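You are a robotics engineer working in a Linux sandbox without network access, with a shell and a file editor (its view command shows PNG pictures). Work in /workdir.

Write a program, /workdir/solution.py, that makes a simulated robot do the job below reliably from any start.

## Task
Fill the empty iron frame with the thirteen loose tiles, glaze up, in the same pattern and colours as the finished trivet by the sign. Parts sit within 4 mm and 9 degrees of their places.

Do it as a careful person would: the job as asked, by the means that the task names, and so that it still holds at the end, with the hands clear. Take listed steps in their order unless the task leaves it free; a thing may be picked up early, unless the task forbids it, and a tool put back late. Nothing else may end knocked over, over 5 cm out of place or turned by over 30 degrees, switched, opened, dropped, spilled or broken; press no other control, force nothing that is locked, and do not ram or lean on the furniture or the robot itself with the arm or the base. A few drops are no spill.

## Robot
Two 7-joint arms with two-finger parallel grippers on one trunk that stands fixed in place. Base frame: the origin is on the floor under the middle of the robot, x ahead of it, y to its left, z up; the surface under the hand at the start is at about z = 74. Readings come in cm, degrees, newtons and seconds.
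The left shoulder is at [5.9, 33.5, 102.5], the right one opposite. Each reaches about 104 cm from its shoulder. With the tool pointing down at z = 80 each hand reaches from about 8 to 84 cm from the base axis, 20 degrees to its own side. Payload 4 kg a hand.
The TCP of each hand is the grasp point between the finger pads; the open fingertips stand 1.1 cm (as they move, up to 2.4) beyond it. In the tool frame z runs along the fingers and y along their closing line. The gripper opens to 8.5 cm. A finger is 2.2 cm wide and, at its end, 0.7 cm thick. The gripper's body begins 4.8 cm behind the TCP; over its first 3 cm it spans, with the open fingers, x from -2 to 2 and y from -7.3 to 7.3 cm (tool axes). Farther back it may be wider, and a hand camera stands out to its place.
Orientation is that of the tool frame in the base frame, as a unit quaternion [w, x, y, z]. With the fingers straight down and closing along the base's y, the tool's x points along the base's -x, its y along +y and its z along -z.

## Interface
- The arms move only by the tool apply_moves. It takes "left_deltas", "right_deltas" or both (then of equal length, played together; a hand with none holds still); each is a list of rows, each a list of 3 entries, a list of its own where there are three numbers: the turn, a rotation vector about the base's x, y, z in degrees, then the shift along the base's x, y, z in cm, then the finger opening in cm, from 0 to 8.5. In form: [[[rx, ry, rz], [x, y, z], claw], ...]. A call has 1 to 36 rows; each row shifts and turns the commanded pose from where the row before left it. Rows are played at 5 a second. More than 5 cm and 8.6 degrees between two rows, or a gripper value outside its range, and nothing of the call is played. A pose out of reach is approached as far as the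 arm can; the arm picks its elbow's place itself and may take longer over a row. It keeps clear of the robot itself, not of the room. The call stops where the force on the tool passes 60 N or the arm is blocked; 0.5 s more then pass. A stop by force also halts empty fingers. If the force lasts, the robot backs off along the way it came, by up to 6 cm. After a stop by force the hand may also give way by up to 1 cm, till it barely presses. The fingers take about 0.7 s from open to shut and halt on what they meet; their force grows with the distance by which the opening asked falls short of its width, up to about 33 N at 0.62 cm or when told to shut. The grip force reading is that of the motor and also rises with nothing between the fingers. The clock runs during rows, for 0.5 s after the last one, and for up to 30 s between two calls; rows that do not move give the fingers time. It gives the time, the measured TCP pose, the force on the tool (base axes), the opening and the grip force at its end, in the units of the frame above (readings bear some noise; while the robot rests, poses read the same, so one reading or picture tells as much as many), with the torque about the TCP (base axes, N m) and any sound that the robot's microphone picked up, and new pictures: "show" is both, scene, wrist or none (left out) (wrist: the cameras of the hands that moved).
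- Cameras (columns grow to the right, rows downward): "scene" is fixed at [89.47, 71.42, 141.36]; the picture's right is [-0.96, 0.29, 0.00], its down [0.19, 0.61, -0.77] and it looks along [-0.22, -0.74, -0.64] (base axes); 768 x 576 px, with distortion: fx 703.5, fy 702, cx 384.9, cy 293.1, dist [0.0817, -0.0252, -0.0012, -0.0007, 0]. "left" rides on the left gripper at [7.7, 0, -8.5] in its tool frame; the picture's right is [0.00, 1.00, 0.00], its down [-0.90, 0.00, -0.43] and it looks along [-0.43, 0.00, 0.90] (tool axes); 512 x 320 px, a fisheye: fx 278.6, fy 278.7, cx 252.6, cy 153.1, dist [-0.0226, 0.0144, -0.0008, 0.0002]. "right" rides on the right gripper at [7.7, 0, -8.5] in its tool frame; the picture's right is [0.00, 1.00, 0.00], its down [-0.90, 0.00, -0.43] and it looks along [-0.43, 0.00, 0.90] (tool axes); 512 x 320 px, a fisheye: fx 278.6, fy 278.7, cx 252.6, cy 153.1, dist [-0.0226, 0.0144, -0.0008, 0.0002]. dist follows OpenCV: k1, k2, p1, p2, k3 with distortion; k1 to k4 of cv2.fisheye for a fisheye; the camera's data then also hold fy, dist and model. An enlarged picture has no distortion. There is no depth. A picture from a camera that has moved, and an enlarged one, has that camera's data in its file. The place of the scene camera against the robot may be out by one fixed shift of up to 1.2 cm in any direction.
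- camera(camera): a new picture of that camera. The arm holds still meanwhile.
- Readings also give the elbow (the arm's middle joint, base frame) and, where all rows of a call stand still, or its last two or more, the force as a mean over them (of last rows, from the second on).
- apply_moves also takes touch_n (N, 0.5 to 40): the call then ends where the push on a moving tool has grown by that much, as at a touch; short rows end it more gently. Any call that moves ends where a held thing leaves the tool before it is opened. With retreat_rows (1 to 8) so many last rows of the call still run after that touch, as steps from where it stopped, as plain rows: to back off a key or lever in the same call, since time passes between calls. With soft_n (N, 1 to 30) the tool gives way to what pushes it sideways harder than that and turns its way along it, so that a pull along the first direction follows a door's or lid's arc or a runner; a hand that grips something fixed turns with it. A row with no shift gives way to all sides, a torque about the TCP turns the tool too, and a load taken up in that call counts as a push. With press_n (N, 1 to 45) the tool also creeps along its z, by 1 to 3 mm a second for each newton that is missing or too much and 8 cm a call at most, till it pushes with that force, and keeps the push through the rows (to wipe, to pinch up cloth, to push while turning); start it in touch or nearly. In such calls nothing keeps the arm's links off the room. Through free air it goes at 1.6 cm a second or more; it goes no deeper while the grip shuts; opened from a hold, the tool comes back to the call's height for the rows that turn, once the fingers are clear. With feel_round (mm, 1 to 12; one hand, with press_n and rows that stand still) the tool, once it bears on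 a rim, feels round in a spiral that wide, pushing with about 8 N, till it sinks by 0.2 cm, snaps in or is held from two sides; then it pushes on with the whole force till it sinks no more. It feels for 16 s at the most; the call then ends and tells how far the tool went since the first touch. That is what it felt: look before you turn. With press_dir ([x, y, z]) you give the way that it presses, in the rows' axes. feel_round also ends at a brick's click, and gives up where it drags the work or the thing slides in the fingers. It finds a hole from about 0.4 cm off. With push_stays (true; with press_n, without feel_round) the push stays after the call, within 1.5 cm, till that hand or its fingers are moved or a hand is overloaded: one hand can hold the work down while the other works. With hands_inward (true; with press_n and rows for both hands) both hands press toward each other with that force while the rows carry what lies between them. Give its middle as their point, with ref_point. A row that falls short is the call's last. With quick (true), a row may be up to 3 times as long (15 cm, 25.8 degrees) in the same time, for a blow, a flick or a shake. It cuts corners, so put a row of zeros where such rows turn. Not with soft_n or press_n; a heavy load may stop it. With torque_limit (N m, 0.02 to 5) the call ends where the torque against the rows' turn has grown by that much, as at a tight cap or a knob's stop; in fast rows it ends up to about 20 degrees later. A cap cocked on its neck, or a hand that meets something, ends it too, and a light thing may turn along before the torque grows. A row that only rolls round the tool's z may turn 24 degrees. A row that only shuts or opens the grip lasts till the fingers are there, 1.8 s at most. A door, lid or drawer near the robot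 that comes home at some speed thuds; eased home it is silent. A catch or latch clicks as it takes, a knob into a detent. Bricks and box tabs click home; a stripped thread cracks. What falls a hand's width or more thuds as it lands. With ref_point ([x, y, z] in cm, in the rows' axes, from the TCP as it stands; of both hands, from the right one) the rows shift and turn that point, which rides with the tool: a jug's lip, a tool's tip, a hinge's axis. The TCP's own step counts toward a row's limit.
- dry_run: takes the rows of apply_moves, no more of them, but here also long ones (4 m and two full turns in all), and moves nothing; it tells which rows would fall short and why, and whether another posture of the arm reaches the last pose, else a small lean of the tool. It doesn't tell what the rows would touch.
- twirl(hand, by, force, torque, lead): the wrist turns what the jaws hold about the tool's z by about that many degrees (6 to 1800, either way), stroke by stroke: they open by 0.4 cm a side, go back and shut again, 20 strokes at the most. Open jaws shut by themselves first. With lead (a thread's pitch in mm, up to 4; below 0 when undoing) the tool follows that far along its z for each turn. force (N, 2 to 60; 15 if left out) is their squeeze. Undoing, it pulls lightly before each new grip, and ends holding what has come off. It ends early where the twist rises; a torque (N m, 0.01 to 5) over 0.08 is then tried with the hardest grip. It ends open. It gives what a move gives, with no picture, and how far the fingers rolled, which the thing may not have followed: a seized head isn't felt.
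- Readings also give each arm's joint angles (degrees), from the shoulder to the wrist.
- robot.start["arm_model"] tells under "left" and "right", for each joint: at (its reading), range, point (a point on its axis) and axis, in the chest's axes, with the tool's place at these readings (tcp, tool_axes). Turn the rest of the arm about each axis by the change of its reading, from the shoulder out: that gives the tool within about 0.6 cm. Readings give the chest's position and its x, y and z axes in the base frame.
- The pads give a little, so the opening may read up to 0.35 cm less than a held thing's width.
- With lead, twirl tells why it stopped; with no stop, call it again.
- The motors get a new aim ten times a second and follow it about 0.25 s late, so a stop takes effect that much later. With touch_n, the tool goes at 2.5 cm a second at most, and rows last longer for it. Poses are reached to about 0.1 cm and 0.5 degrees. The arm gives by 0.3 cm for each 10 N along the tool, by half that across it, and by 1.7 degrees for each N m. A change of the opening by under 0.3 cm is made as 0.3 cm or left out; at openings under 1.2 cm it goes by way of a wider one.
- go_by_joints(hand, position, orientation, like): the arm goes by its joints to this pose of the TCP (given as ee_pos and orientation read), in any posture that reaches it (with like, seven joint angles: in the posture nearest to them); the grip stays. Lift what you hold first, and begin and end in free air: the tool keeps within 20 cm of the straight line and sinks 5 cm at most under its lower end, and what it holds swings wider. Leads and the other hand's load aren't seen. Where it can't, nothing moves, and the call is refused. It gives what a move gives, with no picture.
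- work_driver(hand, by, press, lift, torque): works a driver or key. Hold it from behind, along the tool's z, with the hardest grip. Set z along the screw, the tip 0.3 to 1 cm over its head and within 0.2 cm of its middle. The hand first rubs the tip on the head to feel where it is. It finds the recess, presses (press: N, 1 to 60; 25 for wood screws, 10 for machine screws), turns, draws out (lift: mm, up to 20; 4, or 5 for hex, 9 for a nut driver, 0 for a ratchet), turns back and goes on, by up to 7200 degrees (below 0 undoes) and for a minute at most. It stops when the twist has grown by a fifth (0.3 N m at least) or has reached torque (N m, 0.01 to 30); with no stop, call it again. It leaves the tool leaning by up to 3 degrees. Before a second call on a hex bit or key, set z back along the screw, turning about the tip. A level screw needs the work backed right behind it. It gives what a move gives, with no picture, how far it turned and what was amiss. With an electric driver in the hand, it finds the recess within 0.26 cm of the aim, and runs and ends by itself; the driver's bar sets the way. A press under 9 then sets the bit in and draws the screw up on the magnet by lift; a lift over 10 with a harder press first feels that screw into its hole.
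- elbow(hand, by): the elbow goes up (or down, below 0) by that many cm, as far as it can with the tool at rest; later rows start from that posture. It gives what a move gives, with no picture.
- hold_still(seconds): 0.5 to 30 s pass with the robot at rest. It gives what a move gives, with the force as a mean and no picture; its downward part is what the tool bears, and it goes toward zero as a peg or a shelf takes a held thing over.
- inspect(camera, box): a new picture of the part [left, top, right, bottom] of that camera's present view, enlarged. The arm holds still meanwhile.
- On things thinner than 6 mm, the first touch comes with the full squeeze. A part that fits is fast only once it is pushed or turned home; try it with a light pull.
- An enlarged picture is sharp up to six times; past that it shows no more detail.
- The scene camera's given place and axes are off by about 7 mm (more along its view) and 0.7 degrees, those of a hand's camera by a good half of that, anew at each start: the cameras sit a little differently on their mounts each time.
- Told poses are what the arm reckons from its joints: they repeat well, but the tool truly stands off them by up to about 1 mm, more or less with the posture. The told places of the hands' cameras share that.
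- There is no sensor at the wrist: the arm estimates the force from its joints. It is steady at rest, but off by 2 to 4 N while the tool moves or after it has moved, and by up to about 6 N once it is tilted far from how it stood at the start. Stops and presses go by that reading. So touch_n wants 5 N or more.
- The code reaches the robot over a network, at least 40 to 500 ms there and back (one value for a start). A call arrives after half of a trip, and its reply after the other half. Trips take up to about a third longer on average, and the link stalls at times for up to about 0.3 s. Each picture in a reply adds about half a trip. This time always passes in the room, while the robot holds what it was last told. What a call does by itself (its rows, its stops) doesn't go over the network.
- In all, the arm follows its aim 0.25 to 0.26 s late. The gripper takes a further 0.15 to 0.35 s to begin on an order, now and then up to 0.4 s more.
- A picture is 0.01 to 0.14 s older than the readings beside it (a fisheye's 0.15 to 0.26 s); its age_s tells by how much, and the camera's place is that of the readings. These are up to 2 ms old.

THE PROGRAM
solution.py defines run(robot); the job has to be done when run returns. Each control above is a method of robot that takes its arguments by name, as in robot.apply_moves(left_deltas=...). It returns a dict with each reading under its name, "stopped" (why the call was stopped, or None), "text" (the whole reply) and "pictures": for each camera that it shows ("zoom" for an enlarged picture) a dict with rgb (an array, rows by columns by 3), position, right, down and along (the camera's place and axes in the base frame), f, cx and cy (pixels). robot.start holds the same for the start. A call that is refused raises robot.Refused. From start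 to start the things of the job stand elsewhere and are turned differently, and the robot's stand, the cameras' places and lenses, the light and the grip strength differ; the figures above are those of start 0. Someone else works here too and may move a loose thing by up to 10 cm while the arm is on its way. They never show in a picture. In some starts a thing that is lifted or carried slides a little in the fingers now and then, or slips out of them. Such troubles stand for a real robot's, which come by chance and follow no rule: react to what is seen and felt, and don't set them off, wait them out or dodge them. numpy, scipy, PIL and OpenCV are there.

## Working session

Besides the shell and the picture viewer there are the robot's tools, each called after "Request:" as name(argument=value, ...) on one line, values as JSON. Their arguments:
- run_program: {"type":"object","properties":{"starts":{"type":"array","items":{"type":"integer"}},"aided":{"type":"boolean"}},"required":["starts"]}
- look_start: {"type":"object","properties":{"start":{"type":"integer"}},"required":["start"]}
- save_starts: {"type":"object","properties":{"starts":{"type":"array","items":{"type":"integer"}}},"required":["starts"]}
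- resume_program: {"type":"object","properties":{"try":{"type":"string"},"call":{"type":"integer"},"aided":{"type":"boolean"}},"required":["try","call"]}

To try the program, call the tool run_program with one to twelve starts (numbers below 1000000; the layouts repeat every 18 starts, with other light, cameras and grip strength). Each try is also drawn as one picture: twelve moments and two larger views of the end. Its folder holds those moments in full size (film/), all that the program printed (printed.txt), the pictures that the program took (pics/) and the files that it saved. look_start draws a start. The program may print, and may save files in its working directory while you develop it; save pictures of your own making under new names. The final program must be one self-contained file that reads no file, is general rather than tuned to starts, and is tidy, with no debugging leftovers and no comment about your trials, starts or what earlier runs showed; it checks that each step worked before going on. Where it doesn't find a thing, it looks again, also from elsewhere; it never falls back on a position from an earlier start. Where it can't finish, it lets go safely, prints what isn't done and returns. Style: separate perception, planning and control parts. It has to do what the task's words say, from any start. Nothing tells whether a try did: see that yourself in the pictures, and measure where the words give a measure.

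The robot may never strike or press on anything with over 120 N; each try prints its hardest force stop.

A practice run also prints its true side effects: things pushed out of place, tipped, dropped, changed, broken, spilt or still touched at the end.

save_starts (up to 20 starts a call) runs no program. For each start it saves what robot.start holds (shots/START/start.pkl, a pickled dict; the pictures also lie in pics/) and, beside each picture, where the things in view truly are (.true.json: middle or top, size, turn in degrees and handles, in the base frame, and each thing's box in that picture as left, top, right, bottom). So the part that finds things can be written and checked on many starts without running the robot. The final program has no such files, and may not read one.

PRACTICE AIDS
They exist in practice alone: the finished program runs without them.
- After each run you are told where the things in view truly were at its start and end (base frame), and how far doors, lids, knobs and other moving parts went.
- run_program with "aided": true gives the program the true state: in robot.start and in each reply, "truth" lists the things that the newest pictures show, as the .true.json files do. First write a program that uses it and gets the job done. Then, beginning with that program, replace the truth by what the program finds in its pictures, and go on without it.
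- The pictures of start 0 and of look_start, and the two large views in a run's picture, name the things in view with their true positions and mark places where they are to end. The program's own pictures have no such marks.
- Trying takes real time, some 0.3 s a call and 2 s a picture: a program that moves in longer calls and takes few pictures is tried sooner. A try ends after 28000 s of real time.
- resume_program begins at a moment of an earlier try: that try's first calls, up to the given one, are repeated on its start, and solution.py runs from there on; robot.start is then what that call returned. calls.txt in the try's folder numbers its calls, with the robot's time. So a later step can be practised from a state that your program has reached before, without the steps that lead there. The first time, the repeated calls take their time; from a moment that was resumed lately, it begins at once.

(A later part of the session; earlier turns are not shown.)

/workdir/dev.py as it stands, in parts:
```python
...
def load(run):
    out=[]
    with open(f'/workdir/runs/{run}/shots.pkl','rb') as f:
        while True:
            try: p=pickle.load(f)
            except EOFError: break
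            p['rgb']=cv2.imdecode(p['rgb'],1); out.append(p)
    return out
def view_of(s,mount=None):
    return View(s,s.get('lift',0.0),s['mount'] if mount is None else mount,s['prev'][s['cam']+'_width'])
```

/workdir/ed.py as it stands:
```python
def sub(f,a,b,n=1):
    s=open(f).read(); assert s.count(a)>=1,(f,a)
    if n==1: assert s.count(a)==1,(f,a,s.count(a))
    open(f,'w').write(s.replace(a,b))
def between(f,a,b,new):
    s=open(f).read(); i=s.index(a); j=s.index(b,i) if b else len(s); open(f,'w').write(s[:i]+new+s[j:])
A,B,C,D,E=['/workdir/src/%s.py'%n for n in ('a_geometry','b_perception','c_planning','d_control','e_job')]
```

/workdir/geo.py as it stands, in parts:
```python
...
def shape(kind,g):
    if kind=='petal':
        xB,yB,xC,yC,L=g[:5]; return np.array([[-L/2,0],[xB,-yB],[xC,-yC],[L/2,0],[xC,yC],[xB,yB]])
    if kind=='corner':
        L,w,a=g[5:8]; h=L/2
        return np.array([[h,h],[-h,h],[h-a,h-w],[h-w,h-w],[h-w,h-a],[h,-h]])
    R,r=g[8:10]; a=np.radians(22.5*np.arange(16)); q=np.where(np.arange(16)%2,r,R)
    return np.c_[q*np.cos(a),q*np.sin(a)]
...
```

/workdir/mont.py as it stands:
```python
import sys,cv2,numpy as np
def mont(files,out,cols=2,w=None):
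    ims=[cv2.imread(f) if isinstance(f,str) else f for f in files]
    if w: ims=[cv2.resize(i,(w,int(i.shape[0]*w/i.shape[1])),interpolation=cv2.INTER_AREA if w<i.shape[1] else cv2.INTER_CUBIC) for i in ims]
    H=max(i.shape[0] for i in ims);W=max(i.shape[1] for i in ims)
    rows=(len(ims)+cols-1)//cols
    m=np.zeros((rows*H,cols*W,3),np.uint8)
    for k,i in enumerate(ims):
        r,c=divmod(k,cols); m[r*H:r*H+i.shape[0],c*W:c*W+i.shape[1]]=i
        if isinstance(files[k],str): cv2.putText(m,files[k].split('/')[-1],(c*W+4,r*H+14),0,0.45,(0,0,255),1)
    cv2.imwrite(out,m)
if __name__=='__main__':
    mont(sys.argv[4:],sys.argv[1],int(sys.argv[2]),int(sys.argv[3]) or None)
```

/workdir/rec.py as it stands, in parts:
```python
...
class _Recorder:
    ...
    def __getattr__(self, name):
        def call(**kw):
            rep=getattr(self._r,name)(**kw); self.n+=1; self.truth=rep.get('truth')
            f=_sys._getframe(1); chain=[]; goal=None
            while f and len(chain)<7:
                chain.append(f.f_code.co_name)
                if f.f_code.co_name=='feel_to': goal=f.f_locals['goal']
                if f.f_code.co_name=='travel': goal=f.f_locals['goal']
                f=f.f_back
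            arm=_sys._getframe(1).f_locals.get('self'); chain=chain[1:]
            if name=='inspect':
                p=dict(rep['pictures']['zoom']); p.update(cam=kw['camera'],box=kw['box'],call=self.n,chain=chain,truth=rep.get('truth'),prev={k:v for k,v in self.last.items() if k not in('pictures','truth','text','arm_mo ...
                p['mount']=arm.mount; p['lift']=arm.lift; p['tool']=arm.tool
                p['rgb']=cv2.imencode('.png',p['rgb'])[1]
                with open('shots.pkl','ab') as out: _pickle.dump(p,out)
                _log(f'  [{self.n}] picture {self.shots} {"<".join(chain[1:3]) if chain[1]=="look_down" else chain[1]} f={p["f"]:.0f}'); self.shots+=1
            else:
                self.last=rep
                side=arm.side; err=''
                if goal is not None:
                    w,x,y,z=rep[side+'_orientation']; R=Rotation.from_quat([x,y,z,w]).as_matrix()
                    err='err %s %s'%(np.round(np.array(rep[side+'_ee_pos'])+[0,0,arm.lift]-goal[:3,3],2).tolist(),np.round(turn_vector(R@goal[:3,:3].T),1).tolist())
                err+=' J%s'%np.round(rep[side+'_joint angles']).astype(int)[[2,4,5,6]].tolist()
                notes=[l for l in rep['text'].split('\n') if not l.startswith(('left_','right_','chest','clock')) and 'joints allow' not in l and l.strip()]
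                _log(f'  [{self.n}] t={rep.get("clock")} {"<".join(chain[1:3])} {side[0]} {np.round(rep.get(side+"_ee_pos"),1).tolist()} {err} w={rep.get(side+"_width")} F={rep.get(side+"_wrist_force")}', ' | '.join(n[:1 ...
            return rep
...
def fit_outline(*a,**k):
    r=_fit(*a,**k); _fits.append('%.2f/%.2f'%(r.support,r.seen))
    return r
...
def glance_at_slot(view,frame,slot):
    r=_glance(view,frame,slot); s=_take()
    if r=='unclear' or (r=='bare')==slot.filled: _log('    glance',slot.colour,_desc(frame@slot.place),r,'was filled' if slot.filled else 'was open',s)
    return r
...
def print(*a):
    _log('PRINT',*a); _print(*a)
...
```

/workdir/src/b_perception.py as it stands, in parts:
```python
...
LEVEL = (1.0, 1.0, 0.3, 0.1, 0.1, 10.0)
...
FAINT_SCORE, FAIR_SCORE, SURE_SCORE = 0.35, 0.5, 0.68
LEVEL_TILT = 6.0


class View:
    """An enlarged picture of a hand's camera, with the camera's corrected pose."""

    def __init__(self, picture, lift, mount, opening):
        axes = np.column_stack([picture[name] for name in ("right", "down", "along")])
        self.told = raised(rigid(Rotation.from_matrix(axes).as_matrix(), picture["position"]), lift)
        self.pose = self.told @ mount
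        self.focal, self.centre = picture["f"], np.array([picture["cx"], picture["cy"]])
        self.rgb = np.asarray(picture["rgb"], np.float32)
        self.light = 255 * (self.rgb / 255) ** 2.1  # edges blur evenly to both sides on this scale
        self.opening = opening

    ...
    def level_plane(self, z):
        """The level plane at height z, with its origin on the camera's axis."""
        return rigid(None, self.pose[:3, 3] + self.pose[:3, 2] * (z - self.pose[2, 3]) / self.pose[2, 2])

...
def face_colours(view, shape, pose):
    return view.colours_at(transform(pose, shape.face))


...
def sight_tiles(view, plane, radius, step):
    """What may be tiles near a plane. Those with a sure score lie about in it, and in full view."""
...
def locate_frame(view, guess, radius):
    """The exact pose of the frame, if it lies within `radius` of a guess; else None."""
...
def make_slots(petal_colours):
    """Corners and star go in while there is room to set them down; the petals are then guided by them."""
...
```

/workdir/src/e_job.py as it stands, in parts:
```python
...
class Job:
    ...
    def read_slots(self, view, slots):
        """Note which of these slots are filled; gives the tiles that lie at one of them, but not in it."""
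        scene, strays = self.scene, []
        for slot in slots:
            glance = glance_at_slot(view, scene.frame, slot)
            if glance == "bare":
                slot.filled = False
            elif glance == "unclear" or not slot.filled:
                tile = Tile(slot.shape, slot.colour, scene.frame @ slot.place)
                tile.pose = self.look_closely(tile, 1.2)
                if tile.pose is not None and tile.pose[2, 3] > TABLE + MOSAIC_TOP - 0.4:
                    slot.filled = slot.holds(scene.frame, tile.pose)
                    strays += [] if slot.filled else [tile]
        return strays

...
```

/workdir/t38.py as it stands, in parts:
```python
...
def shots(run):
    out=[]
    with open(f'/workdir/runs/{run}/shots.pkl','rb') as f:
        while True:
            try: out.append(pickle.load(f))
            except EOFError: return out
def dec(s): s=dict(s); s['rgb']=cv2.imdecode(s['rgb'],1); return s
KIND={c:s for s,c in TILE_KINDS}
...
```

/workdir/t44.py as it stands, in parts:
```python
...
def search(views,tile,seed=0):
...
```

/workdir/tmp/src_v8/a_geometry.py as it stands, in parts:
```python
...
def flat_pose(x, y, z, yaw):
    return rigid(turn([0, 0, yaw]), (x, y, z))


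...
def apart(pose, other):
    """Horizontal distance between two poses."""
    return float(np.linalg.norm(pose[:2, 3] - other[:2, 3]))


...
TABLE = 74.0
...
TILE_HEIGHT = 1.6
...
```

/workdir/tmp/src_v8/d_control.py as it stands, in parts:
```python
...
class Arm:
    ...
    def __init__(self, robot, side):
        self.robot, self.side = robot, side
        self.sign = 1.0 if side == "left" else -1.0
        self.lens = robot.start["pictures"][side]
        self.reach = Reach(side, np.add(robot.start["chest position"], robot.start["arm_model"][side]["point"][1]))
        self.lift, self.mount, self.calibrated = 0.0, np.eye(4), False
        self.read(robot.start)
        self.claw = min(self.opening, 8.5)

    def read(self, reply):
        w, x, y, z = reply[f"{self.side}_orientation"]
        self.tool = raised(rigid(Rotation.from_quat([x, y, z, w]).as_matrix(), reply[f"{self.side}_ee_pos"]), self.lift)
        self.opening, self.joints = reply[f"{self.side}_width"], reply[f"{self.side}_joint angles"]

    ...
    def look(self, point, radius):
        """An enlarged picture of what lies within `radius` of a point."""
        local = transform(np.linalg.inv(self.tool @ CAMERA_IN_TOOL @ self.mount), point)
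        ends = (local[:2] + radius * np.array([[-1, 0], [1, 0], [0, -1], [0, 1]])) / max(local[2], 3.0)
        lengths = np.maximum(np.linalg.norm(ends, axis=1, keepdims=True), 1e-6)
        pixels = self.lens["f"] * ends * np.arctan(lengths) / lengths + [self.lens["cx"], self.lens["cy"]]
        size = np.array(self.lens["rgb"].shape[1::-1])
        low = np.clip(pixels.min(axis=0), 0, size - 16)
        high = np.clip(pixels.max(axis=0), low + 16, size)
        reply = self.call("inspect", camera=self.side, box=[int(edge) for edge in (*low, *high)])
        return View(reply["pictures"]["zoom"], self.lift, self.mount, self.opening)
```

```bash
cd /workdir && cat t38.py && cat > t62.py <<'EOF'
from t38 import *
S=shots('018_start127')
ims=[]
for k in (68,150):
    v=view_of(dec(S[k])); ims.append(v.rgb.astype(np.uint8))
    fr=flat_pose(64.22,5.04,76.3,12.6)
    for slot in make_slots(['green','blue']*4):
        px=face_colours(v,slot.shape,fr@slot.place)
        print(k,slot.colour,np.round((fr@slot.place)[:2,3],1),np.median(px,0),'median img',np.median(v.rgb),'p85',np.percentile(v.rgb,85))
h=min(i.shape[0] for i in ims)
cv2.imwrite('tmp/m.png',np.hstack([i[:h] for i in ims])[...,::-1])
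EOF
python3 t62.py
```

```text
from dev import *
import re,sys
def shots(run):
    out=[]
    with open(f'/workdir/runs/{run}/shots.pkl','rb') as f:
        while True:
            try: out.append(pickle.load(f))
            except EOFError: return out
def dec(s): s=dict(s); s['rgb']=cv2.imdecode(s['rgb'],1); return s
KIND={c:s for s,c in TILE_KINDS}
def truth_near(s,colour,p):
    T=[t for t in s['truth'] if 'tile' in t['name'] and t['name'].startswith({'white':'corner','yellow':'star'}.get(colour,colour))]
    return min(T,key=lambda t:np.linalg.norm(np.array(t['centre'][:2])-p[:2]),default=None)
if __name__=='__main__':
  cases=[]
  for run in sorted(r.split('/')[1] for r in glob.glob('runs/01[01]_*')):
    L=open(f'runs/{run}/log.txt').read().split('\n'); S=None
    for a,b in zip(L,L[1:]):
        m=re.search(r'picture (\d+) look_down<look_closely',a)
        if not m: continue
        r=re.search(r'locate_tile (\w+) \w+ (None|\(.*?\)) from \((.*?)\)(.*)',b)
        if not r: continue
        S=S or shots(run); k=int(m.group(1)); g=[float(x) for x in re.findall(r'-?\d+\.\d+',r.group(3))]
        res=None if r.group(2)=='None' else [float(x) for x in re.findall(r'-?\d+\.\d+',r.group(2))]
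        t=truth_near(S[k],r.group(1),np.array(res or g))
        cases.append(dict(run=run,k=k,colour=r.group(1),guess=g,res=res,truth=t,hint='follow_hints' in S[k]['chain'],shot=S[k],sup=max([float(x) for x in re.findall(r' (\d\.\d\d)/',r.group(4))],default=0)))
  pickle.dump(cases,open('tmp/close.pkl','wb')); print(len(cases),sum(c['res'] is None for c in cases))
  for i,c in enumerate(cases):
    if c['res'] and c['truth'] and (abs(c['res'][4]-c['truth']['tilt'])>4): print(i,c['run'][4:],c['k'],c['colour'],c['hint'],c['res'],c['truth']['centre'],c['truth']['tilt'],c['sup'])
  print('good tilted',sorted((c['sup'],c['res'][4]) for c in cases if c['res'] and c['truth'] and c['res'][4]>6 and abs(c['res'][4]-c['truth']['tilt'])<=4))
68 white [67.9 10.8] [74.59 70.33 60.  ] median img 40.0 p85 63.0
68 white [58.5  8.7] [7.6  7.47 7.79] median img 40.0 p85 63.0
68 white [60.6 -0.7] [105.16 101.58  92.59] median img 40.0 p85 63.0
68 white [70.   1.4] [2.57 1.7  0.95] median img 40.0 p85 63.0
68 yellow [64.2  5. ] [4.56 3.03 1.5 ] median img 40.0 p85 63.0
68 green [68.6  6. ] [4.72 2.99 1.04] median img 40.0 p85 63.0
68 blue [66.6  8.8] [3.22 1.84 0.38] median img 40.0 p85 63.0
68 green [63.2  9.4] [3.77 2.21 1.06] median img 40.0 p85 63.0
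68 blue [60.5  7.4] [13.7  12.72 12.12] median img 40.0 p85 63.0
68 green [59.9  4.1] [14.72 13.59 13.38] median img 40.0 p85 63.0
68 blue [61.8  1.3] [6.05 4.   3.03] median img 40.0 p85 63.0
68 green [65.2  0.7] [5.38 3.89 2.41] median img 40.0 p85 63.0
68 blue [68.   2.7] [6.56 4.78 2.91] median img 40.0 p85 63.0
150 white [67.9 10.8] [75.21 71.03 60.88] median img 50.0 p85 72.0
150 white [58.5  8.7] [108.31 105.    96.64] median img 50.0 p85 72.0
150 white [60.6 -0.7] [106.39 102.88  93.62] median img 50.0 p85 72.0
150 white [70.   1.4] [100.    96.47  86.89] median img 50.0 p85 72.0
150 yellow [64.2  5. ] [77.94 52.    0.2 ] median img 50.0 p85 72.0
150 green [68.6  6. ] [4.   2.   0.79] median img 50.0 p85 72.0
150 blue [66.6  8.8] [ 1.01 10.2  39.26] median img 50.0 p85 72.0
150 green [63.2  9.4] [3.   1.72 0.78] median img 50.0 p85 72.0
150 blue [60.5  7.4] [12.38 11.17 11.19] median img 50.0 p85 72.0
150 green [59.9  4.1] [13.69 12.07 12.97] median img 50.0 p85 72.0
150 blue [61.8  1.3] [5.85 3.99 3.  ] median img 50.0 p85 72.0
150 green [65.2  0.7] [4.79 2.94 1.78] median img 50.0 p85 72.0
150 blue [68.   2.7] [5.39 3.04 1.95] median img 50.0 p85 72.0
```

View /workdir/tmp/m.png

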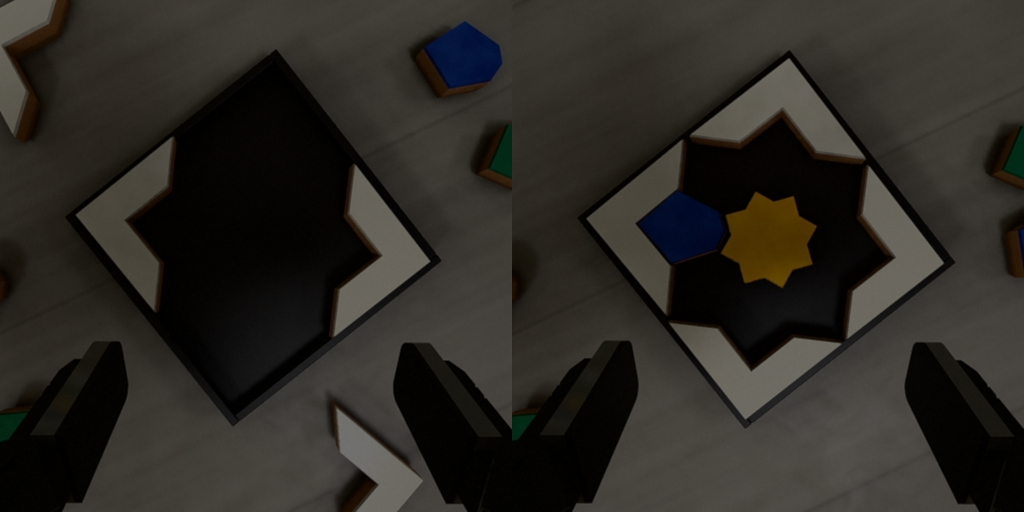

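```bash
cd /workdir && cat dev.py | head -40; cat > t63.py <<'EOF'
from t38 import *
rows=[]
for f in sorted(glob.glob('runs/0*/shots.pkl')):
    run=f.split('/')[1]
    if int(run[:3])<10: continue
    S=[]
    with open(f,'rb') as fh:
        for _ in range(22):
            try: S.append(pickle.load(fh))
            except EOFError: break
    for side in ('right','left'):
        s=next((s for s in S if s['cam']==side and 'look_at_table' in s['chain']),None)
        if s is None: continue
        v=view_of(dec(s))
        tiles=[t for t in sight_tiles(v,v.level_plane(TABLE+TILE_HEIGHT),30.,0.2) if t.score>SURE_SCORE]
        w=[np.median(face_colours(v,t.shape,t.pose).min(axis=1)) for t in tiles if t.colour=='white']
        g=v.rgb.min(axis=2)
        print(run[4:],side[0],'white',np.round(w).astype(int).tolist(),'p50/85/99/99.7',np.percentile(g,[50,85,99,99.7]).round().astype(int).tolist(),flush=True)
EOF
timeout 550 python3 t63.py > tmp/white.txt; sort -k4 tmp/white.txt | awk '{print}' | head -100
```

```text
import pickle,cv2,numpy as np,glob,time,json
np.set_printoptions(precision=2,suppress=True,linewidth=170)
exec(''.join(open(f).read() for f in sorted(glob.glob('/workdir/src/[a-e]_*.py'))))
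from mont import mont
def draw(view,fits,scale=1):
    im=cv2.resize(view.rgb[:,:,::-1].astype(np.uint8),None,fx=scale,fy=scale,interpolation=cv2.INTER_CUBIC)
    for f in fits:
        for marks,c in ((f.shape.upper_marks,(0,0,255)),(f.shape.lower_marks,(0,255,255))):
            P=transform(f.pose,marks); v=view.sees(P)
            for p,ok in zip(view.project(P),v):
                cv2.circle(im,tuple((((p+.5)*scale-.5)*16).clip(-1e5,1e5).round().astype(int)),14,c if ok else (255,0,255),-1,cv2.LINE_AA,4)
    return im
def desc(p): return '(%.2f %.2f %.2f yaw %.1f tilt %.1f)'%(*p[:3,3],yaw_of(p),tilt_of(p))
def truth_pose(t):
    n=t['name']; sh=FRAME if ('frame' in n or 'trivet' in n) else STAR if 'star' in n else PETAL if 'petal' in n else CORNER if 'corner' in n else None
    if sh is None: return None,None
    c=(sh.outline.max(0)+sh.outline.min(0))/2
    z=t['foot_top_z'][0]+FRAME_RIM if sh is FRAME else t['centre'][2]+.8
    return sh,flat_pose(*t['centre'][:2],z,t['yaw'])@flat_pose(*-c,0,0)
def load(run):
    out=[]
    with open(f'/workdir/runs/{run}/shots.pkl','rb') as f:
        while True:
            try: p=pickle.load(f)
            except EOFError: break
            p['rgb']=cv2.imdecode(p['rgb'],1); out.append(p)
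    return out
def view_of(s,mount=None):
    return View(s,s.get('lift',0.0),s['mount'] if mount is None else mount,s['prev'][s['cam']+'_width'])
start106 r white [126] p50/85/99/99.7 [86, 110, 128, 164]
start115 r white [129, 134] p50/85/99/99.7 [80, 100, 125, 144]
start105 r white [140] p50/85/99/99.7 [95, 116, 133, 139]
start102 r white [141, 151] p50/85/99/99.7 [92, 114, 135, 149]
start123 r white [153] p50/85/99/99.7 [102, 124, 142, 154]
start123 r white [153] p50/85/99/99.7 [102, 124, 142, 154]
start122 l white [156, 172] p50/85/99/99.7 [94, 120, 147, 171]
start111 l white [157] p50/85/99/99.7 [97, 124, 145, 163]
start117 r white [158, 197] p50/85/99/99.7 [117, 143, 160, 191]
start120 l white [158] p50/85/99/99.7 [97, 120, 151, 172]
start112 r white [158] p50/85/99/99.7 [99, 127, 165, 188]
start105 l white [160, 173] p50/85/99/99.7 [99, 124, 150, 167]
start113 r white [162, 148] p50/85/99/99.7 [104, 127, 146, 160]
start23 r white [162, 152] p50/85/99/99.7 [104, 130, 148, 161]
start33 l white [163, 175] p50/85/99/99.7 [101, 126, 153, 169]
start107 r white [163, 199] p50/85/99/99.7 [105, 132, 164, 199]
start102 l white [165, 182] p50/85/99/99.7 [104, 128, 156, 179]
start122 r white [165] p50/85/99/99.7 [111, 139, 159, 165]
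start103 r white [166, 188] p50/85/99/99.7 [109, 137, 167, 192]
start123 l white [167, 150] p50/85/99/99.7 [93, 120, 147, 160]
start110 r white [167, 161] p50/85/99/99.7 [99, 126, 147, 169]
start20 r white [167, 172] p50/85/99/99.7 [104, 131, 154, 172]
start111 r white [167, 173] p50/85/99/99.7 [98, 121, 140, 174]
start110 l white [167, 178] p50/85/99/99.7 [99, 123, 153, 176]
start109 l white [167, 189] p50/85/99/99.7 [106, 132, 158, 186]
start33 r white [167] p50/85/99/99.7 [115, 142, 162, 168]
start33 r white [167] p50/85/99/99.7 [115, 142, 162, 169]
start123 l white [168, 150] p50/85/99/99.7 [93, 120, 147, 160]
start31 r white [169, 191] p50/85/99/99.7 [109, 134, 170, 198]
start18 l white [169] p50/85/99/99.7 [107, 132, 156, 175]
start120 r white [170, 159] p50/85/99/99.7 [103, 130, 153, 169]
start31 r white [170, 191] p50/85/99/99.7 [109, 134, 170, 197]
start29 r white [170] p50/85/99/99.7 [100, 124, 141, 164]
start33 l white [171, 183] p50/85/99/99.7 [106, 132, 160, 176]
start112 l white [171, 183] p50/85/99/99.7 [95, 124, 177, 184]
start22 r white [171] p50/85/99/99.7 [109, 137, 175, 205]
start104 r white [173] p50/85/99/99.7 [120, 152, 171, 176]
start124 r white [174] p50/85/99/99.7 [118, 146, 165, 211]
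start18 r white [175, 186] p50/85/99/99.7 [114, 138, 158, 183]
start100 r white [175] p50/85/99/99.7 [105, 129, 147, 177]
start125 r white [176, 212, 205] p50/85/99/99.7 [119, 147, 177, 211]
start125 r white [176, 212, 205] p50/85/99/99.7 [119, 147, 177, 211]
start125 r white [176, 212, 205] p50/85/99/99.7 [119, 147, 177, 211]
start23 l white [177, 181] p50/85/99/99.7 [111, 139, 167, 181]
start108 r white [177, 189] p50/85/99/99.7 [118, 146, 167, 186]
start28 r white [177] p50/85/99/99.7 [107, 130, 147, 178]
start25 r white [178, 182] p50/85/99/99.7 [112, 139, 177, 199]
start24 l white [180] p50/85/99/99.7 [103, 130, 157, 188]
start114 r white [181, 184] p50/85/99/99.7 [109, 135, 171, 193]
start118 l white [181] p50/85/99/99.7 [109, 133, 161, 185]
start24 r white [182, 180] p50/85/99/99.7 [109, 136, 159, 184]
start101 l white [182, 194] p50/85/99/99.7 [121, 148, 177, 191]
start26 r white [183, 186] p50/85/99/99.7 [111, 141, 164, 188]
start113 l white [183, 187] p50/85/99/99.7 [114, 142, 173, 188]
start31 l white [184, 212] p50/85/99/99.7 [115, 145, 171, 211]
start117 l white [184] p50/85/99/99.7 [116, 146, 173, 184]
start114 l white [186] p50/85/99/99.7 [108, 134, 161, 193]
start116 r white [187, 187] p50/85/99/99.7 [111, 138, 160, 192]
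start119 r white [187] p50/85/99/99.7 [110, 141, 161, 183]
start108 l white [187] p50/85/99/99.7 [122, 149, 176, 189]
start127 r white [188, 201] p50/85/99/99.7 [107, 138, 188, 201]
start127 r white [188, 201] p50/85/99/99.7 [107, 138, 188, 201]
start125 l white [188, 212] p50/85/99/99.7 [120, 149, 178, 210]
start28 l white [188] p50/85/99/99.7 [110, 136, 167, 195]
start22 l white [188] p50/85/99/99.7 [110, 141, 200, 206]
start25 l white [189, 173] p50/85/99/99.7 [108, 134, 163, 187]
start29 l white [191, 181] p50/85/99/99.7 [114, 142, 169, 189]
start19 l white [193, 178] p50/85/99/99.7 [112, 136, 164, 192]
start26 l white [195, 187] p50/85/99/99.7 [117, 144, 173, 193]
start19 l white [195, 211] p50/85/99/99.7 [122, 149, 179, 209]
start126 r white [197, 213] p50/85/99/99.7 [134, 164, 187, 208]
start103 l white [198] p50/85/99/99.7 [123, 153, 187, 213]
start116 l white [199, 185] p50/85/99/99.7 [114, 142, 172, 193]
start109 r white [199, 213, 209] p50/85/99/99.7 [118, 146, 199, 213]
start107 l white [200, 174] p50/85/99/99.7 [110, 136, 165, 199]
start101 r white [204] p50/85/99/99.7 [126, 156, 175, 198]
start106 l white [206] p50/85/99/99.7 [113, 140, 171, 206]
start126 l white [206] p50/85/99/99.7 [134, 166, 196, 207]
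start21 r white [207, 210] p50/85/99/99.7 [126, 156, 178, 210]
start100 l white [207] p50/85/99/99.7 [121, 150, 181, 215]
start118 r white [207] p50/85/99/99.7 [124, 155, 178, 206]
start115 l white [210, 189] p50/85/99/99.7 [118, 148, 179, 209]
start20 l white [210, 222] p50/85/99/99.7 [128, 157, 190, 220]
start19 r white [210, 226, 221] p50/85/99/99.7 [125, 154, 207, 225]
start19 r white [210, 226, 222] p50/85/99/99.7 [125, 154, 207, 225]
start104 l white [211] p50/85/99/99.7 [135, 166, 198, 224]
start31 l white [212, 183] p50/85/99/99.7 [115, 144, 171, 210]
start125 l white [212, 188] p50/85/99/99.7 [120, 149, 178, 210]
start125 l white [212, 188] p50/85/99/99.7 [120, 149, 178, 210]
start119 l white [216, 229] p50/85/99/99.7 [138, 167, 204, 225]
start121 l white [219] p50/85/99/99.7 [140, 174, 211, 233]
start124 l white [223] p50/85/99/99.7 [127, 158, 183, 226]
start121 r white [225, 244] p50/85/99/99.7 [150, 184, 224, 247]
start21 l white [231] p50/85/99/99.7 [153, 185, 214, 235]
start127 l white [96, 106] p50/85/99/99.7 [58, 73, 88, 106]
start127 l white [96, 107] p50/85/99/99.7 [58, 73, 88, 106]
```

Request:
save_starts(starts=[127,106,115,121,105,126,200,201,202,203,204,205,206,207,208,209,210,211,212,213])

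```text
shots/127: start.pkl, pics/000_scene.true.json, pics/000_right.true.json, pics/000_left.true.json
shots/106: start.pkl, pics/000_scene.true.json, pics/000_right.true.json, pics/000_left.true.json
shots/115: start.pkl, pics/000_scene.true.json, pics/000_right.true.json, pics/000_left.true.json
shots/121: start.pkl, pics/000_scene.true.json, pics/000_right.true.json, pics/000_left.true.json
shots/105: start.pkl, pics/000_scene.true.json, pics/000_right.true.json, pics/000_left.true.json
shots/126: start.pkl, pics/000_scene.true.json, pics/000_right.true.json, pics/000_left.true.json
shots/200: start.pkl, pics/000_scene.true.json, pics/000_right.true.json, pics/000_left.true.json
shots/201: start.pkl, pics/000_scene.true.json, pics/000_right.true.json, pics/000_left.true.json
shots/202: start.pkl, pics/000_scene.true.json, pics/000_right.true.json, pics/000_left.true.json
shots/203: start.pkl, pics/000_scene.true.json, pics/000_right.true.json, pics/000_left.true.json
shots/204: start.pkl, pics/000_scene.true.json, pics/000_right.true.json, pics/000_left.true.json
shots/205: start.pkl, pics/000_scene.true.json, pics/000_right.true.json, pics/000_left.true.json
shots/206: start.pkl, pics/000_scene.true.json, pics/000_right.true.json, pics/000_left.true.json
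shots/207: start.pkl, pics/000_scene.true.json, pics/000_right.true.json, pics/000_left.true.json
shots/208: start.pkl, pics/000_scene.true.json, pics/000_right.true.json, pics/000_left.true.json
shots/209: start.pkl, pics/000_scene.true.json, pics/000_right.true.json, pics/000_left.true.json
shots/210: start.pkl, pics/000_scene.true.json, pics/000_right.true.json, pics/000_left.true.json
shots/211: start.pkl, pics/000_scene.true.json, pics/000_right.true.json, pics/000_left.true.json
shots/212: start.pkl, pics/000_scene.true.json, pics/000_right.true.json, pics/000_left.true.json
shots/213: start.pkl, pics/000_scene.true.json, pics/000_right.true.json, pics/000_left.true.json
```

```bash
cd /workdir && cat > t64.py <<'EOF'
import pickle,glob,numpy as np,re,cv2
W={}
for l in open('tmp/white.txt'):
    m=re.match(r'start(\d+) (\w) white (\[.*?\]) \S+ (\[.*\])',l); W[int(m[1]),m[2]]=(eval(m[3]),eval(m[4]))
allp=[]; ratio=[]; ims=[]
for f in sorted(glob.glob('shots/*/start.pkl')):
    n=int(f.split('/')[1]); s=pickle.load(open(f,'rb'))
    for side in ('right','left'):
        rgb=np.asarray(s['pictures'][side]['rgb']); p=np.percentile(rgb,[50,75,85,95]); allp.append((p[2],n,side[0]))
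        if (n,side[0]) in W: ratio.append(np.r_[W[n,side[0]][1][1]/p, np.mean(W[n,side[0]][0])/p[2]])
        if n in (127,121,106): ims.append(rgb)
allp.sort(); print(len(allp),allp[:8],allp[-5:],np.median([a[0] for a in allp]))
r=np.array(ratio); print(len(r),r.mean(0),r.std(0),r.min(0),r.max(0))
cv2.imwrite('tmp/m.png',np.vstack([np.hstack(ims[k:k+2]) for k in (0,2,4)])[...,::-1])
EOF
python3 t64.py
```

```text
76 [(np.float64(89.0), 127, 'l'), (np.float64(129.0), 115, 'r'), (np.float64(143.0), 16, 'l'), (np.float64(144.0), 8, 'r'), (np.float64(145.0), 3, 'r'), (np.float64(148.0), 8, 'l'), (np.float64(151.0), 15, 'l'), (np.float64(152.0), 202, 'l')] [(np.float64(204.0), 15, 'r'), (np.float64(204.0), 206, 'l'), (np.float64(205.0), 208, 'r'), (np.float64(214.0), 11, 'r'), (np.float64(252.0), 121, 'r')] 179.0
12 [0.94355443 0.83290381 0.79601513 0.75603255 1.03991002] [0.07412599 0.06818678 0.06693564 0.06173789 0.12461957] [0.81481481 0.70512821 0.66666667 0.62857143 0.76363636] [1.10828025 0.97752809 0.93048128 0.87437186 1.20807453]
```

View /workdir/tmp/m.png

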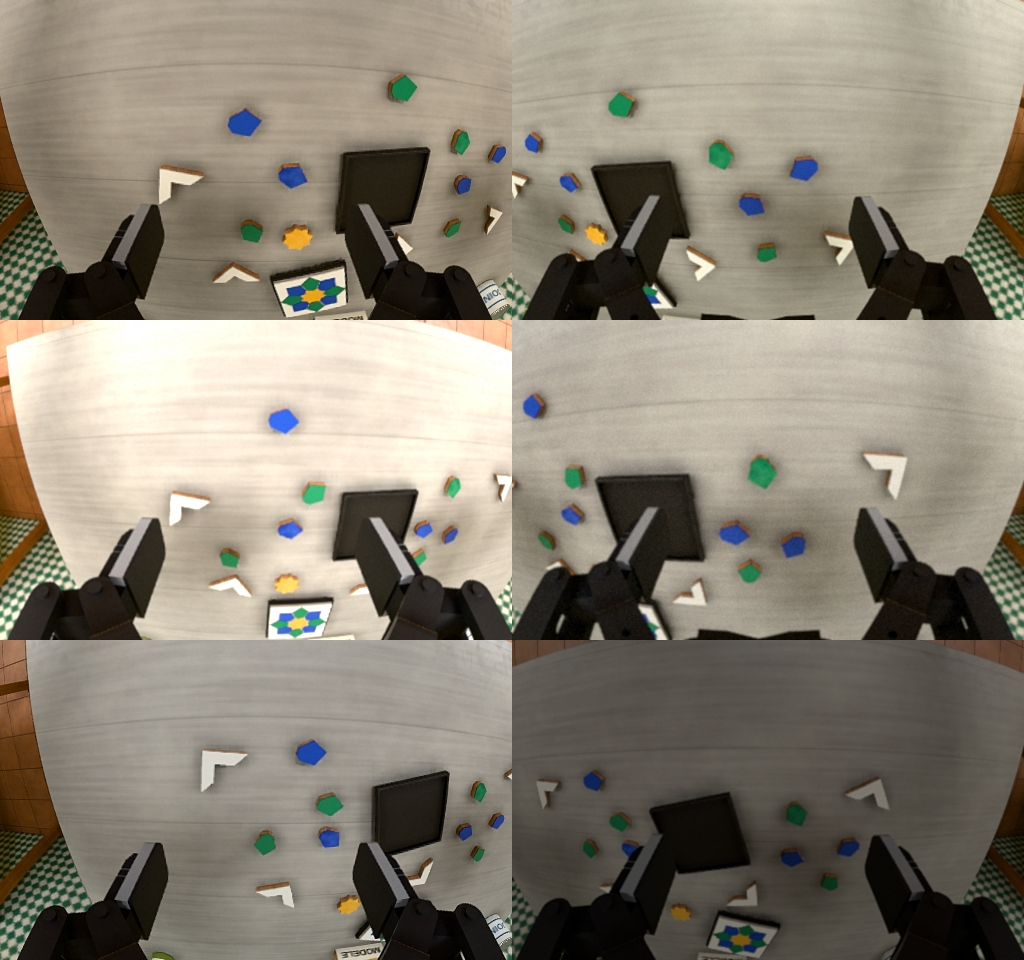

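```bash
cd /workdir && cat > tmp/edit_b.py <<'EOF'
from ed import *
sub(B,'''LEVEL_TILT = 6.0

''','''LEVEL_TILT = 6.0
USUAL_BRIGHTNESS = 180.0


def exposure_gain(picture):
    """The factor that brings the pictures of a camera to the usual brightness, judged by one of the table."""
    return USUAL_BRIGHTNESS / max(float(np.percentile(picture["rgb"], 85)), 30.0)

''')
sub(B,'''    """An enlarged picture of a hand's camera, with the camera's corrected pose."""

    def __init__(self, picture, lift, mount, opening):''','''    """An enlarged picture of a hand's camera, with its exposure and the camera's pose corrected."""

    def __init__(self, picture, gain, lift, mount, opening):''')
sub(B,'''self.rgb = np.asarray(picture["rgb"], np.float32)''','''self.rgb = gain * np.asarray(picture["rgb"], np.float32)''')
sub(D,'''        self.lens = robot.start["pictures"][side]
''','''        self.lens = robot.start["pictures"][side]
        self.gain = exposure_gain(self.lens)
''')
sub(D,'''View(reply["pictures"]["zoom"], self.lift,''','''View(reply["pictures"]["zoom"], self.gain, self.lift,''')
sub(E,'''            if glance == "bare":
                slot.filled = False
            elif glance == "unclear" or not slot.filled:
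''','''            if glance != ("seated" if slot.filled else "bare"):
                slot.filled = slot.filled and glance != "bare"
''')
sub('dev.py',"def view_of(s,mount=None):\n    return View(s,","def view_of(s,mount=None,gain=None):\n    return View(s,gain or s.get('gain',1.0),")
sub('rec.py',"p['mount']=arm.mount;","p['gain']=arm.gain; p['mount']=arm.mount;")
EOF
PYTHONPATH=. python3 tmp/edit_b.py && cat > t65.py <<'EOF'
from t38 import *
def rd(s): 
    x=[float(a) for a in re.findall(r'-?\d+\.\d+',s)]; return x
for run,n in (('018_start127',127),('016_start121',121),('013_start115',115)):
    if not glob.glob('runs/'+run): run=glob.glob(f'runs/*_start{n}')[0].split('/')[1]
    st=pickle.load(open(f'shots/{n}/start.pkl','rb')); G={k:exposure_gain(st['pictures'][k]) for k in ('left','right')}
    side=max(G,key=lambda k:abs(np.log(G[k]))); print(run,G,side)
    S=shots(run); L=open(f'runs/{run}/log.txt').read().split('\n'); R=collections.defaultdict(list); k=None
    for l in L:
        m=re.search(r'picture (\d+) (\S+) f=',l)
        if m: k,what=int(m[1]),m[2]; continue
        if k is None or S[k]['cam']!=side: continue
        m=re.search(r'locate_frame \((.*?)\)',l)
        if m:
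            fr=flat_pose(*rd(m[1])[:4]); out=[]
            for g in (1.0,G[side]):
                v=view_of(dec(S[k]),gain=g); f=locate_frame(v,fr,1.0)
                gl=''.join(glance_at_slot(v,fr,s)[0] for s in make_slots(['green','blue']*4))
                out.append((gl,None if f is None else round(apart(f,fr),2)))
            R['frame'].append(out)
        m=re.search(r'locate_tile (\w+) \w+ \((.*?)\) from',l)
        if m and rd(m[2])[4]<3:
            p=flat_pose(*rd(m[2])[:4]); out=[]
            for g in (1.0,G[side]):
                f=fit_outline(view_of(dec(S[k]),gain=g),KIND[m[1]],p,LEVEL); out+=[f.support,apart(f.pose,p)]
            R[what.split('<')[-1]].append(out)
    print(' frames',[r for r in R.pop('frame') if r[0][0]!=r[1][0] or r[1][1] is None or r[1][1]>.06][:14])
    for key,v in R.items(): v=np.array(v); print(' ',key,len(v),'mean',v.mean(0),'min sup',v[:,[0,2]].min(0),'max d',v[:,[1,3]].max(0))
EOF
timeout 550 python3 t65.py
```

```text
018_start127 {'left': 2.0224719101123596, 'right': 1.1180124223602483} left
 frames [[('bbsbbbbbbbbbb', 0.0), ('busbbbbbbbbbb', 0.0)], [('bbsbbbbbbbbbb', 0.01), ('sbsbbbbbbbbbb', 0.01)], [('bbsbbbbbbbbbb', 0.0), ('sbsbbbbbbbbbb', 0.01)], [('busbbbbbbbbbb', 0.0), ('bssbbbbbbbbbb', 0.0)], [('busbbbbbbbbbb', 0.0), ('bssbbbbbbbbbb', 0.0)], [('bssssbsbbbbbb', 0.0), ('sssssbsbbbbbb', 0.01)], [('bssssbsbbbbbb', 0.01), ('sssssbsbbbbbb', 0.0)], [('bssssbsbbbbbb', 0.0), ('sssssbsbbbbbb', 0.0)], [('busssbsbbbbbb', 0.0), ('sssssbsbbbbbb', 0.0)], [('busssbsbbbbbb', 0.01), ('sssssbsbbbbbb', 0.0)], [('bssssbsbbbbbb', 0.0), ('sssssbsbbbbbb', 0.0)], [('bssssbsbbbbbb', 0.01), ('sssssbsbbbbbb', 0.0)], [('bssssbsbbbbbb', 0.0), ('sssssbsbbbbbb', 0.01)], [('bssssbsbbbbbb', 0.0), ('sssssbsbbbbbb', 0.0)]]
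  pick 4 mean [1.   0.02 1.   0.03] min sup [1. 1.] max d [0.04 0.05]
  see_grip 3 mean [0.88 0.01 0.9  0.01] min sup [0.83 0.86] max d [0.02 0.02]
  place 2 mean [1.   0.01 1.   0.01] min sup [1. 1.] max d [0.01 0.01]
  look_closely 33 mean [1.   0.01 1.   0.02] min sup [0.98 1.  ] max d [0.04 0.05]
016_start121 {'left': 0.9625668449197861, 'right': 0.7142857142857143} right
 frames [[('buubbbbbbuubb', 0.01), ('bbbbbbbbbbbbb', 0.01)], [('busbbbbbbubbb', 0.0), ('bbsbbbbbbbbbb', 0.0)], [('sssssbbbbubbb', 0.0), ('sssssbbbbbbbb', 0.0)]]
  pick 5 mean [1.   0.05 1.   0.05] min sup [1. 1.] max d [0.14 0.14]
  see_grip 5 mean [0.97 0.06 0.95 0.06] min sup [0.86 0.8 ] max d [0.16 0.16]
  place 5 mean [1.   0.03 1.   0.03] min sup [1. 1.] max d [0.08 0.08]
013_start115 {'left': 1.005586592178771, 'right': 1.3953488372093024} right
 frames [[('sssusbbbbbbuu', 0.0), ('sssssbbbbbbuu', 0.0)]]
  pick 7 mean [1.   0.02 1.   0.02] min sup [0.98 1.  ] max d [0.03 0.03]
  see_grip 5 mean [0.97 0.02 0.97 0.03] min sup [0.91 0.94] max d [0.05 0.05]
  place 5 mean [1.   0.01 1.   0.01] min sup [1. 1.] max d [0.03 0.03]
  look_closely 2 mean [1.   0.01 1.   0.01] min sup [1. 1.] max d [0.02 0.02]
```

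Request:
save_starts(starts=[214,215,216,217,218,219,220,221,222,223,224,225,226,227,228,229,230,231,232,233])

```text
shots/214: start.pkl, pics/000_scene.true.json, pics/000_right.true.json, pics/000_left.true.json
shots/215: start.pkl, pics/000_scene.true.json, pics/000_right.true.json, pics/000_left.true.json
shots/216: start.pkl, pics/000_scene.true.json, pics/000_right.true.json, pics/000_left.true.json
shots/217: start.pkl, pics/000_scene.true.json, pics/000_right.true.json, pics/000_left.true.json
shots/218: start.pkl, pics/000_scene.true.json, pics/000_right.true.json, pics/000_left.true.json
shots/219: start.pkl, pics/000_scene.true.json, pics/000_right.true.json, pics/000_left.true.json
shots/220: start.pkl, pics/000_scene.true.json, pics/000_right.true.json, pics/000_left.true.json
shots/221: start.pkl, pics/000_scene.true.json, pics/000_right.true.json, pics/000_left.true.json
shots/222: start.pkl, pics/000_scene.true.json, pics/000_right.true.json, pics/000_left.true.json
shots/223: start.pkl, pics/000_scene.true.json, pics/000_right.true.json, pics/000_left.true.json
shots/224: start.pkl, pics/000_scene.true.json, pics/000_right.true.json, pics/000_left.true.json
shots/225: start.pkl, pics/000_scene.true.json, pics/000_right.true.json, pics/000_left.true.json
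shots/226: start.pkl, pics/000_scene.true.json, pics/000_right.true.json, pics/000_left.true.json
shots/227: start.pkl, pics/000_scene.true.json, pics/000_right.true.json, pics/000_left.true.json
shots/228: start.pkl, pics/000_scene.true.json, pics/000_right.true.json, pics/000_left.true.json
shots/229: start.pkl, pics/000_scene.true.json, pics/000_right.true.json, pics/000_left.true.json
shots/230: start.pkl, pics/000_scene.true.json, pics/000_right.true.json, pics/000_left.true.json
shots/231: start.pkl, pics/000_scene.true.json, pics/000_right.true.json, pics/000_left.true.json
shots/232: start.pkl, pics/000_scene.true.json, pics/000_right.true.json, pics/000_left.true.json
shots/233: start.pkl, pics/000_scene.true.json, pics/000_right.true.json, pics/000_left.true.json
```

Request:
save_starts(starts=[234,235,236,237,238,239,240,241,242,243,244,245,246,247,248,249,250,251,252,253])

```text
shots/234: start.pkl, pics/000_scene.true.json, pics/000_right.true.json, pics/000_left.true.json
shots/235: start.pkl, pics/000_scene.true.json, pics/000_right.true.json, pics/000_left.true.json
shots/236: start.pkl, pics/000_scene.true.json, pics/000_right.true.json, pics/000_left.true.json
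shots/237: start.pkl, pics/000_scene.true.json, pics/000_right.true.json, pics/000_left.true.json
shots/238: start.pkl, pics/000_scene.true.json, pics/000_right.true.json, pics/000_left.true.json
shots/239: start.pkl, pics/000_scene.true.json, pics/000_right.true.json, pics/000_left.true.json
shots/240: start.pkl, pics/000_scene.true.json, pics/000_right.true.json, pics/000_left.true.json
shots/241: start.pkl, pics/000_scene.true.json, pics/000_right.true.json, pics/000_left.true.json
shots/242: start.pkl, pics/000_scene.true.json, pics/000_right.true.json, pics/000_left.true.json
shots/243: start.pkl, pics/000_scene.true.json, pics/000_right.true.json, pics/000_left.true.json
shots/244: start.pkl, pics/000_scene.true.json, pics/000_right.true.json, pics/000_left.true.json
shots/245: start.pkl, pics/000_scene.true.json, pics/000_right.true.json, pics/000_left.true.json
shots/246: start.pkl, pics/000_scene.true.json, pics/000_right.true.json, pics/000_left.true.json
shots/247: start.pkl, pics/000_scene.true.json, pics/000_right.true.json, pics/000_left.true.json
shots/248: start.pkl, pics/000_scene.true.json, pics/000_right.true.json, pics/000_left.true.json
shots/249: start.pkl, pics/000_scene.true.json, pics/000_right.true.json, pics/000_left.true.json
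shots/250: start.pkl, pics/000_scene.true.json, pics/000_right.true.json, pics/000_left.true.json
shots/251: start.pkl, pics/000_scene.true.json, pics/000_right.true.json, pics/000_left.true.json
shots/252: start.pkl, pics/000_scene.true.json, pics/000_right.true.json, pics/000_left.true.json
shots/253: start.pkl, pics/000_scene.true.json, pics/000_right.true.json, pics/000_left.true.json
```

Request:
save_starts(starts=[254,255,256,257,258,259,260,261,262,263,264,265,266,267,268,269,270,271,272,273])

```text
shots/254: start.pkl, pics/000_scene.true.json, pics/000_right.true.json, pics/000_left.true.json
shots/255: start.pkl, pics/000_scene.true.json, pics/000_right.true.json, pics/000_left.true.json
shots/256: start.pkl, pics/000_scene.true.json, pics/000_right.true.json, pics/000_left.true.json
shots/257: start.pkl, pics/000_scene.true.json, pics/000_right.true.json, pics/000_left.true.json
shots/258: start.pkl, pics/000_scene.true.json, pics/000_right.true.json, pics/000_left.true.json
shots/259: start.pkl, pics/000_scene.true.json, pics/000_right.true.json, pics/000_left.true.json
shots/260: start.pkl, pics/000_scene.true.json, pics/000_right.true.json, pics/000_left.true.json
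shots/261: start.pkl, pics/000_scene.true.json, pics/000_right.true.json, pics/000_left.true.json
shots/262: start.pkl, pics/000_scene.true.json, pics/000_right.true.json, pics/000_left.true.json
shots/263: start.pkl, pics/000_scene.true.json, pics/000_right.true.json, pics/000_left.true.json
shots/264: start.pkl, pics/000_scene.true.json, pics/000_right.true.json, pics/000_left.true.json
shots/265: start.pkl, pics/000_scene.true.json, pics/000_right.true.json, pics/000_left.true.json
shots/266: start.pkl, pics/000_scene.true.json, pics/000_right.true.json, pics/000_left.true.json
shots/267: start.pkl, pics/000_scene.true.json, pics/000_right.true.json, pics/000_left.true.json
shots/268: start.pkl, pics/000_scene.true.json, pics/000_right.true.json, pics/000_left.true.json
shots/269: start.pkl, pics/000_scene.true.json, pics/000_right.true.json, pics/000_left.true.json
shots/270: start.pkl, pics/000_scene.true.json, pics/000_right.true.json, pics/000_left.true.json
shots/271: start.pkl, pics/000_scene.true.json, pics/000_right.true.json, pics/000_left.true.json
shots/272: start.pkl, pics/000_scene.true.json, pics/000_right.true.json, pics/000_left.true.json
shots/273: start.pkl, pics/000_scene.true.json, pics/000_right.true.json, pics/000_left.true.json
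```

```bash
cd /workdir && cat > t66.py <<'EOF'
import pickle,glob,numpy as np,re,cv2
R=[];I={}
for f in sorted(glob.glob('shots/*/start.pkl')):
    n=int(f.split('/')[1]); s=pickle.load(open(f,'rb'))
    for side in ('right','left'):
        rgb=np.asarray(s['pictures'][side]['rgb']); x=rgb.astype(np.float32); t=x[20:110,150:360]; m=np.median(t.reshape(-1,3),0)
        g=x.mean(2); noise=1.48*np.median(np.abs((g-cv2.GaussianBlur(g,(0,0),1.0))[20:110,150:360]))
        p85=np.percentile(rgb,85)
        sharp=np.percentile(np.hypot(cv2.Sobel(g,-1,1,0),cv2.Sobel(g,-1,0,1))[180:],99)/8/p85
        R.append((n,side[0],p85,np.log(m[0]/m[1]),np.log(m[2]/m[1]),noise/p85*180,sharp,np.percentile(rgb,1))); I[n,side[0]]=rgb
for k,name in enumerate(['p85','r/g','b/g','noise','sharp','black'],2):
    R.sort(key=lambda r:r[k]); print(name,'median %.2f'%R[len(R)//2][k],'low',[(r[0],r[1],round(float(r[k]),2)) for r in R[:4]],'high',[(r[0],r[1],round(float(r[k]),2)) for r in R[-4:]])
pickle.dump((R,I),open('tmp/cams.pkl','wb'))
EOF
python3 t66.py
```

```text
p85 median 178.00 low [(127, 'l', 89.0), (115, 'r', 129.0), (253, 'l', 135.0), (248, 'l', 138.0)] high [(222, 'r', 226.0), (232, 'r', 230.0), (269, 'r', 238.0), (121, 'r', 252.0)]
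r/g median 0.05 low [(268, 'l', -0.04), (245, 'r', -0.03), (262, 'l', -0.03), (16, 'l', -0.01)] high [(263, 'r', 0.15), (228, 'l', 0.15), (254, 'r', 0.16), (242, 'l', 0.16)]
b/g median -0.10 low [(228, 'l', -0.21), (242, 'l', -0.2), (263, 'r', -0.19), (8, 'r', -0.18)] high [(271, 'r', -0.04), (223, 'l', -0.04), (204, 'r', -0.02), (268, 'l', -0.01)]
noise median 1.07 low [(206, 'l', 0.49), (267, 'r', 0.56), (10, 'r', 0.6), (210, 'r', 0.6)] high [(3, 'r', 1.95), (265, 'r', 2.0), (15, 'l', 2.08), (253, 'l', 2.12)]
sharp median 0.28 low [(222, 'r', 0.2), (247, 'l', 0.2), (126, 'r', 0.21), (242, 'r', 0.21)] high [(202, 'r', 0.37), (201, 'r', 0.37), (265, 'r', 0.38), (16, 'l', 0.39)]
black median 4.00 low [(127, 'l', 1.0), (3, 'r', 1.0), (248, 'l', 1.0), (115, 'r', 2.0)] high [(212, 'l', 8.0), (208, 'r', 9.0), (121, 'r', 10.0), (262, 'l', 11.0)]
```

```bash
cd /workdir && cat > t67.py <<'EOF'
import pickle,numpy as np,cv2,json,glob
R,I=pickle.load(open('tmp/cams.pkl','rb'))
for q in (60,75,85):
    P=np.array([np.percentile(I[r[0],r[1]].reshape(-1,3),q,axis=0) for r in R]); L=np.log(P)
    T=np.array([[r[3],r[4]] for r in R])
    print(q,np.median(P,0),'cast vs patch: sd',np.std(L[:,0]-L[:,1]-T[:,0]),np.std(L[:,2]-L[:,1]-T[:,1]),'max',P.max(0))
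out=[]
for key in ((228,'l'),(242,'l'),(268,'l'),(127,'l')):
    x=I[key].astype(np.float32); g=np.array([176,168,152.])/np.percentile(x.reshape(-1,3),75,axis=0)
    out.append(np.hstack([x,(x*g).clip(0,255)]))
cv2.imwrite('tmp/m.png',np.vstack(out)[...,::-1].astype(np.uint8))
EOF
python3 t67.py
```

```text
60 [171.  162.5 146. ] cast vs patch: sd 0.004871426262586195 0.004497727330902454 max [247. 230. 211.]
75 [181.  171.5 154. ] cast vs patch: sd 0.004059479971461698 0.0038703693761781787 max [254. 241. 221.]
85 [186. 176. 159.] cast vs patch: sd 0.0046036467115088305 0.004070088779186352 max [255. 248. 228.]
```

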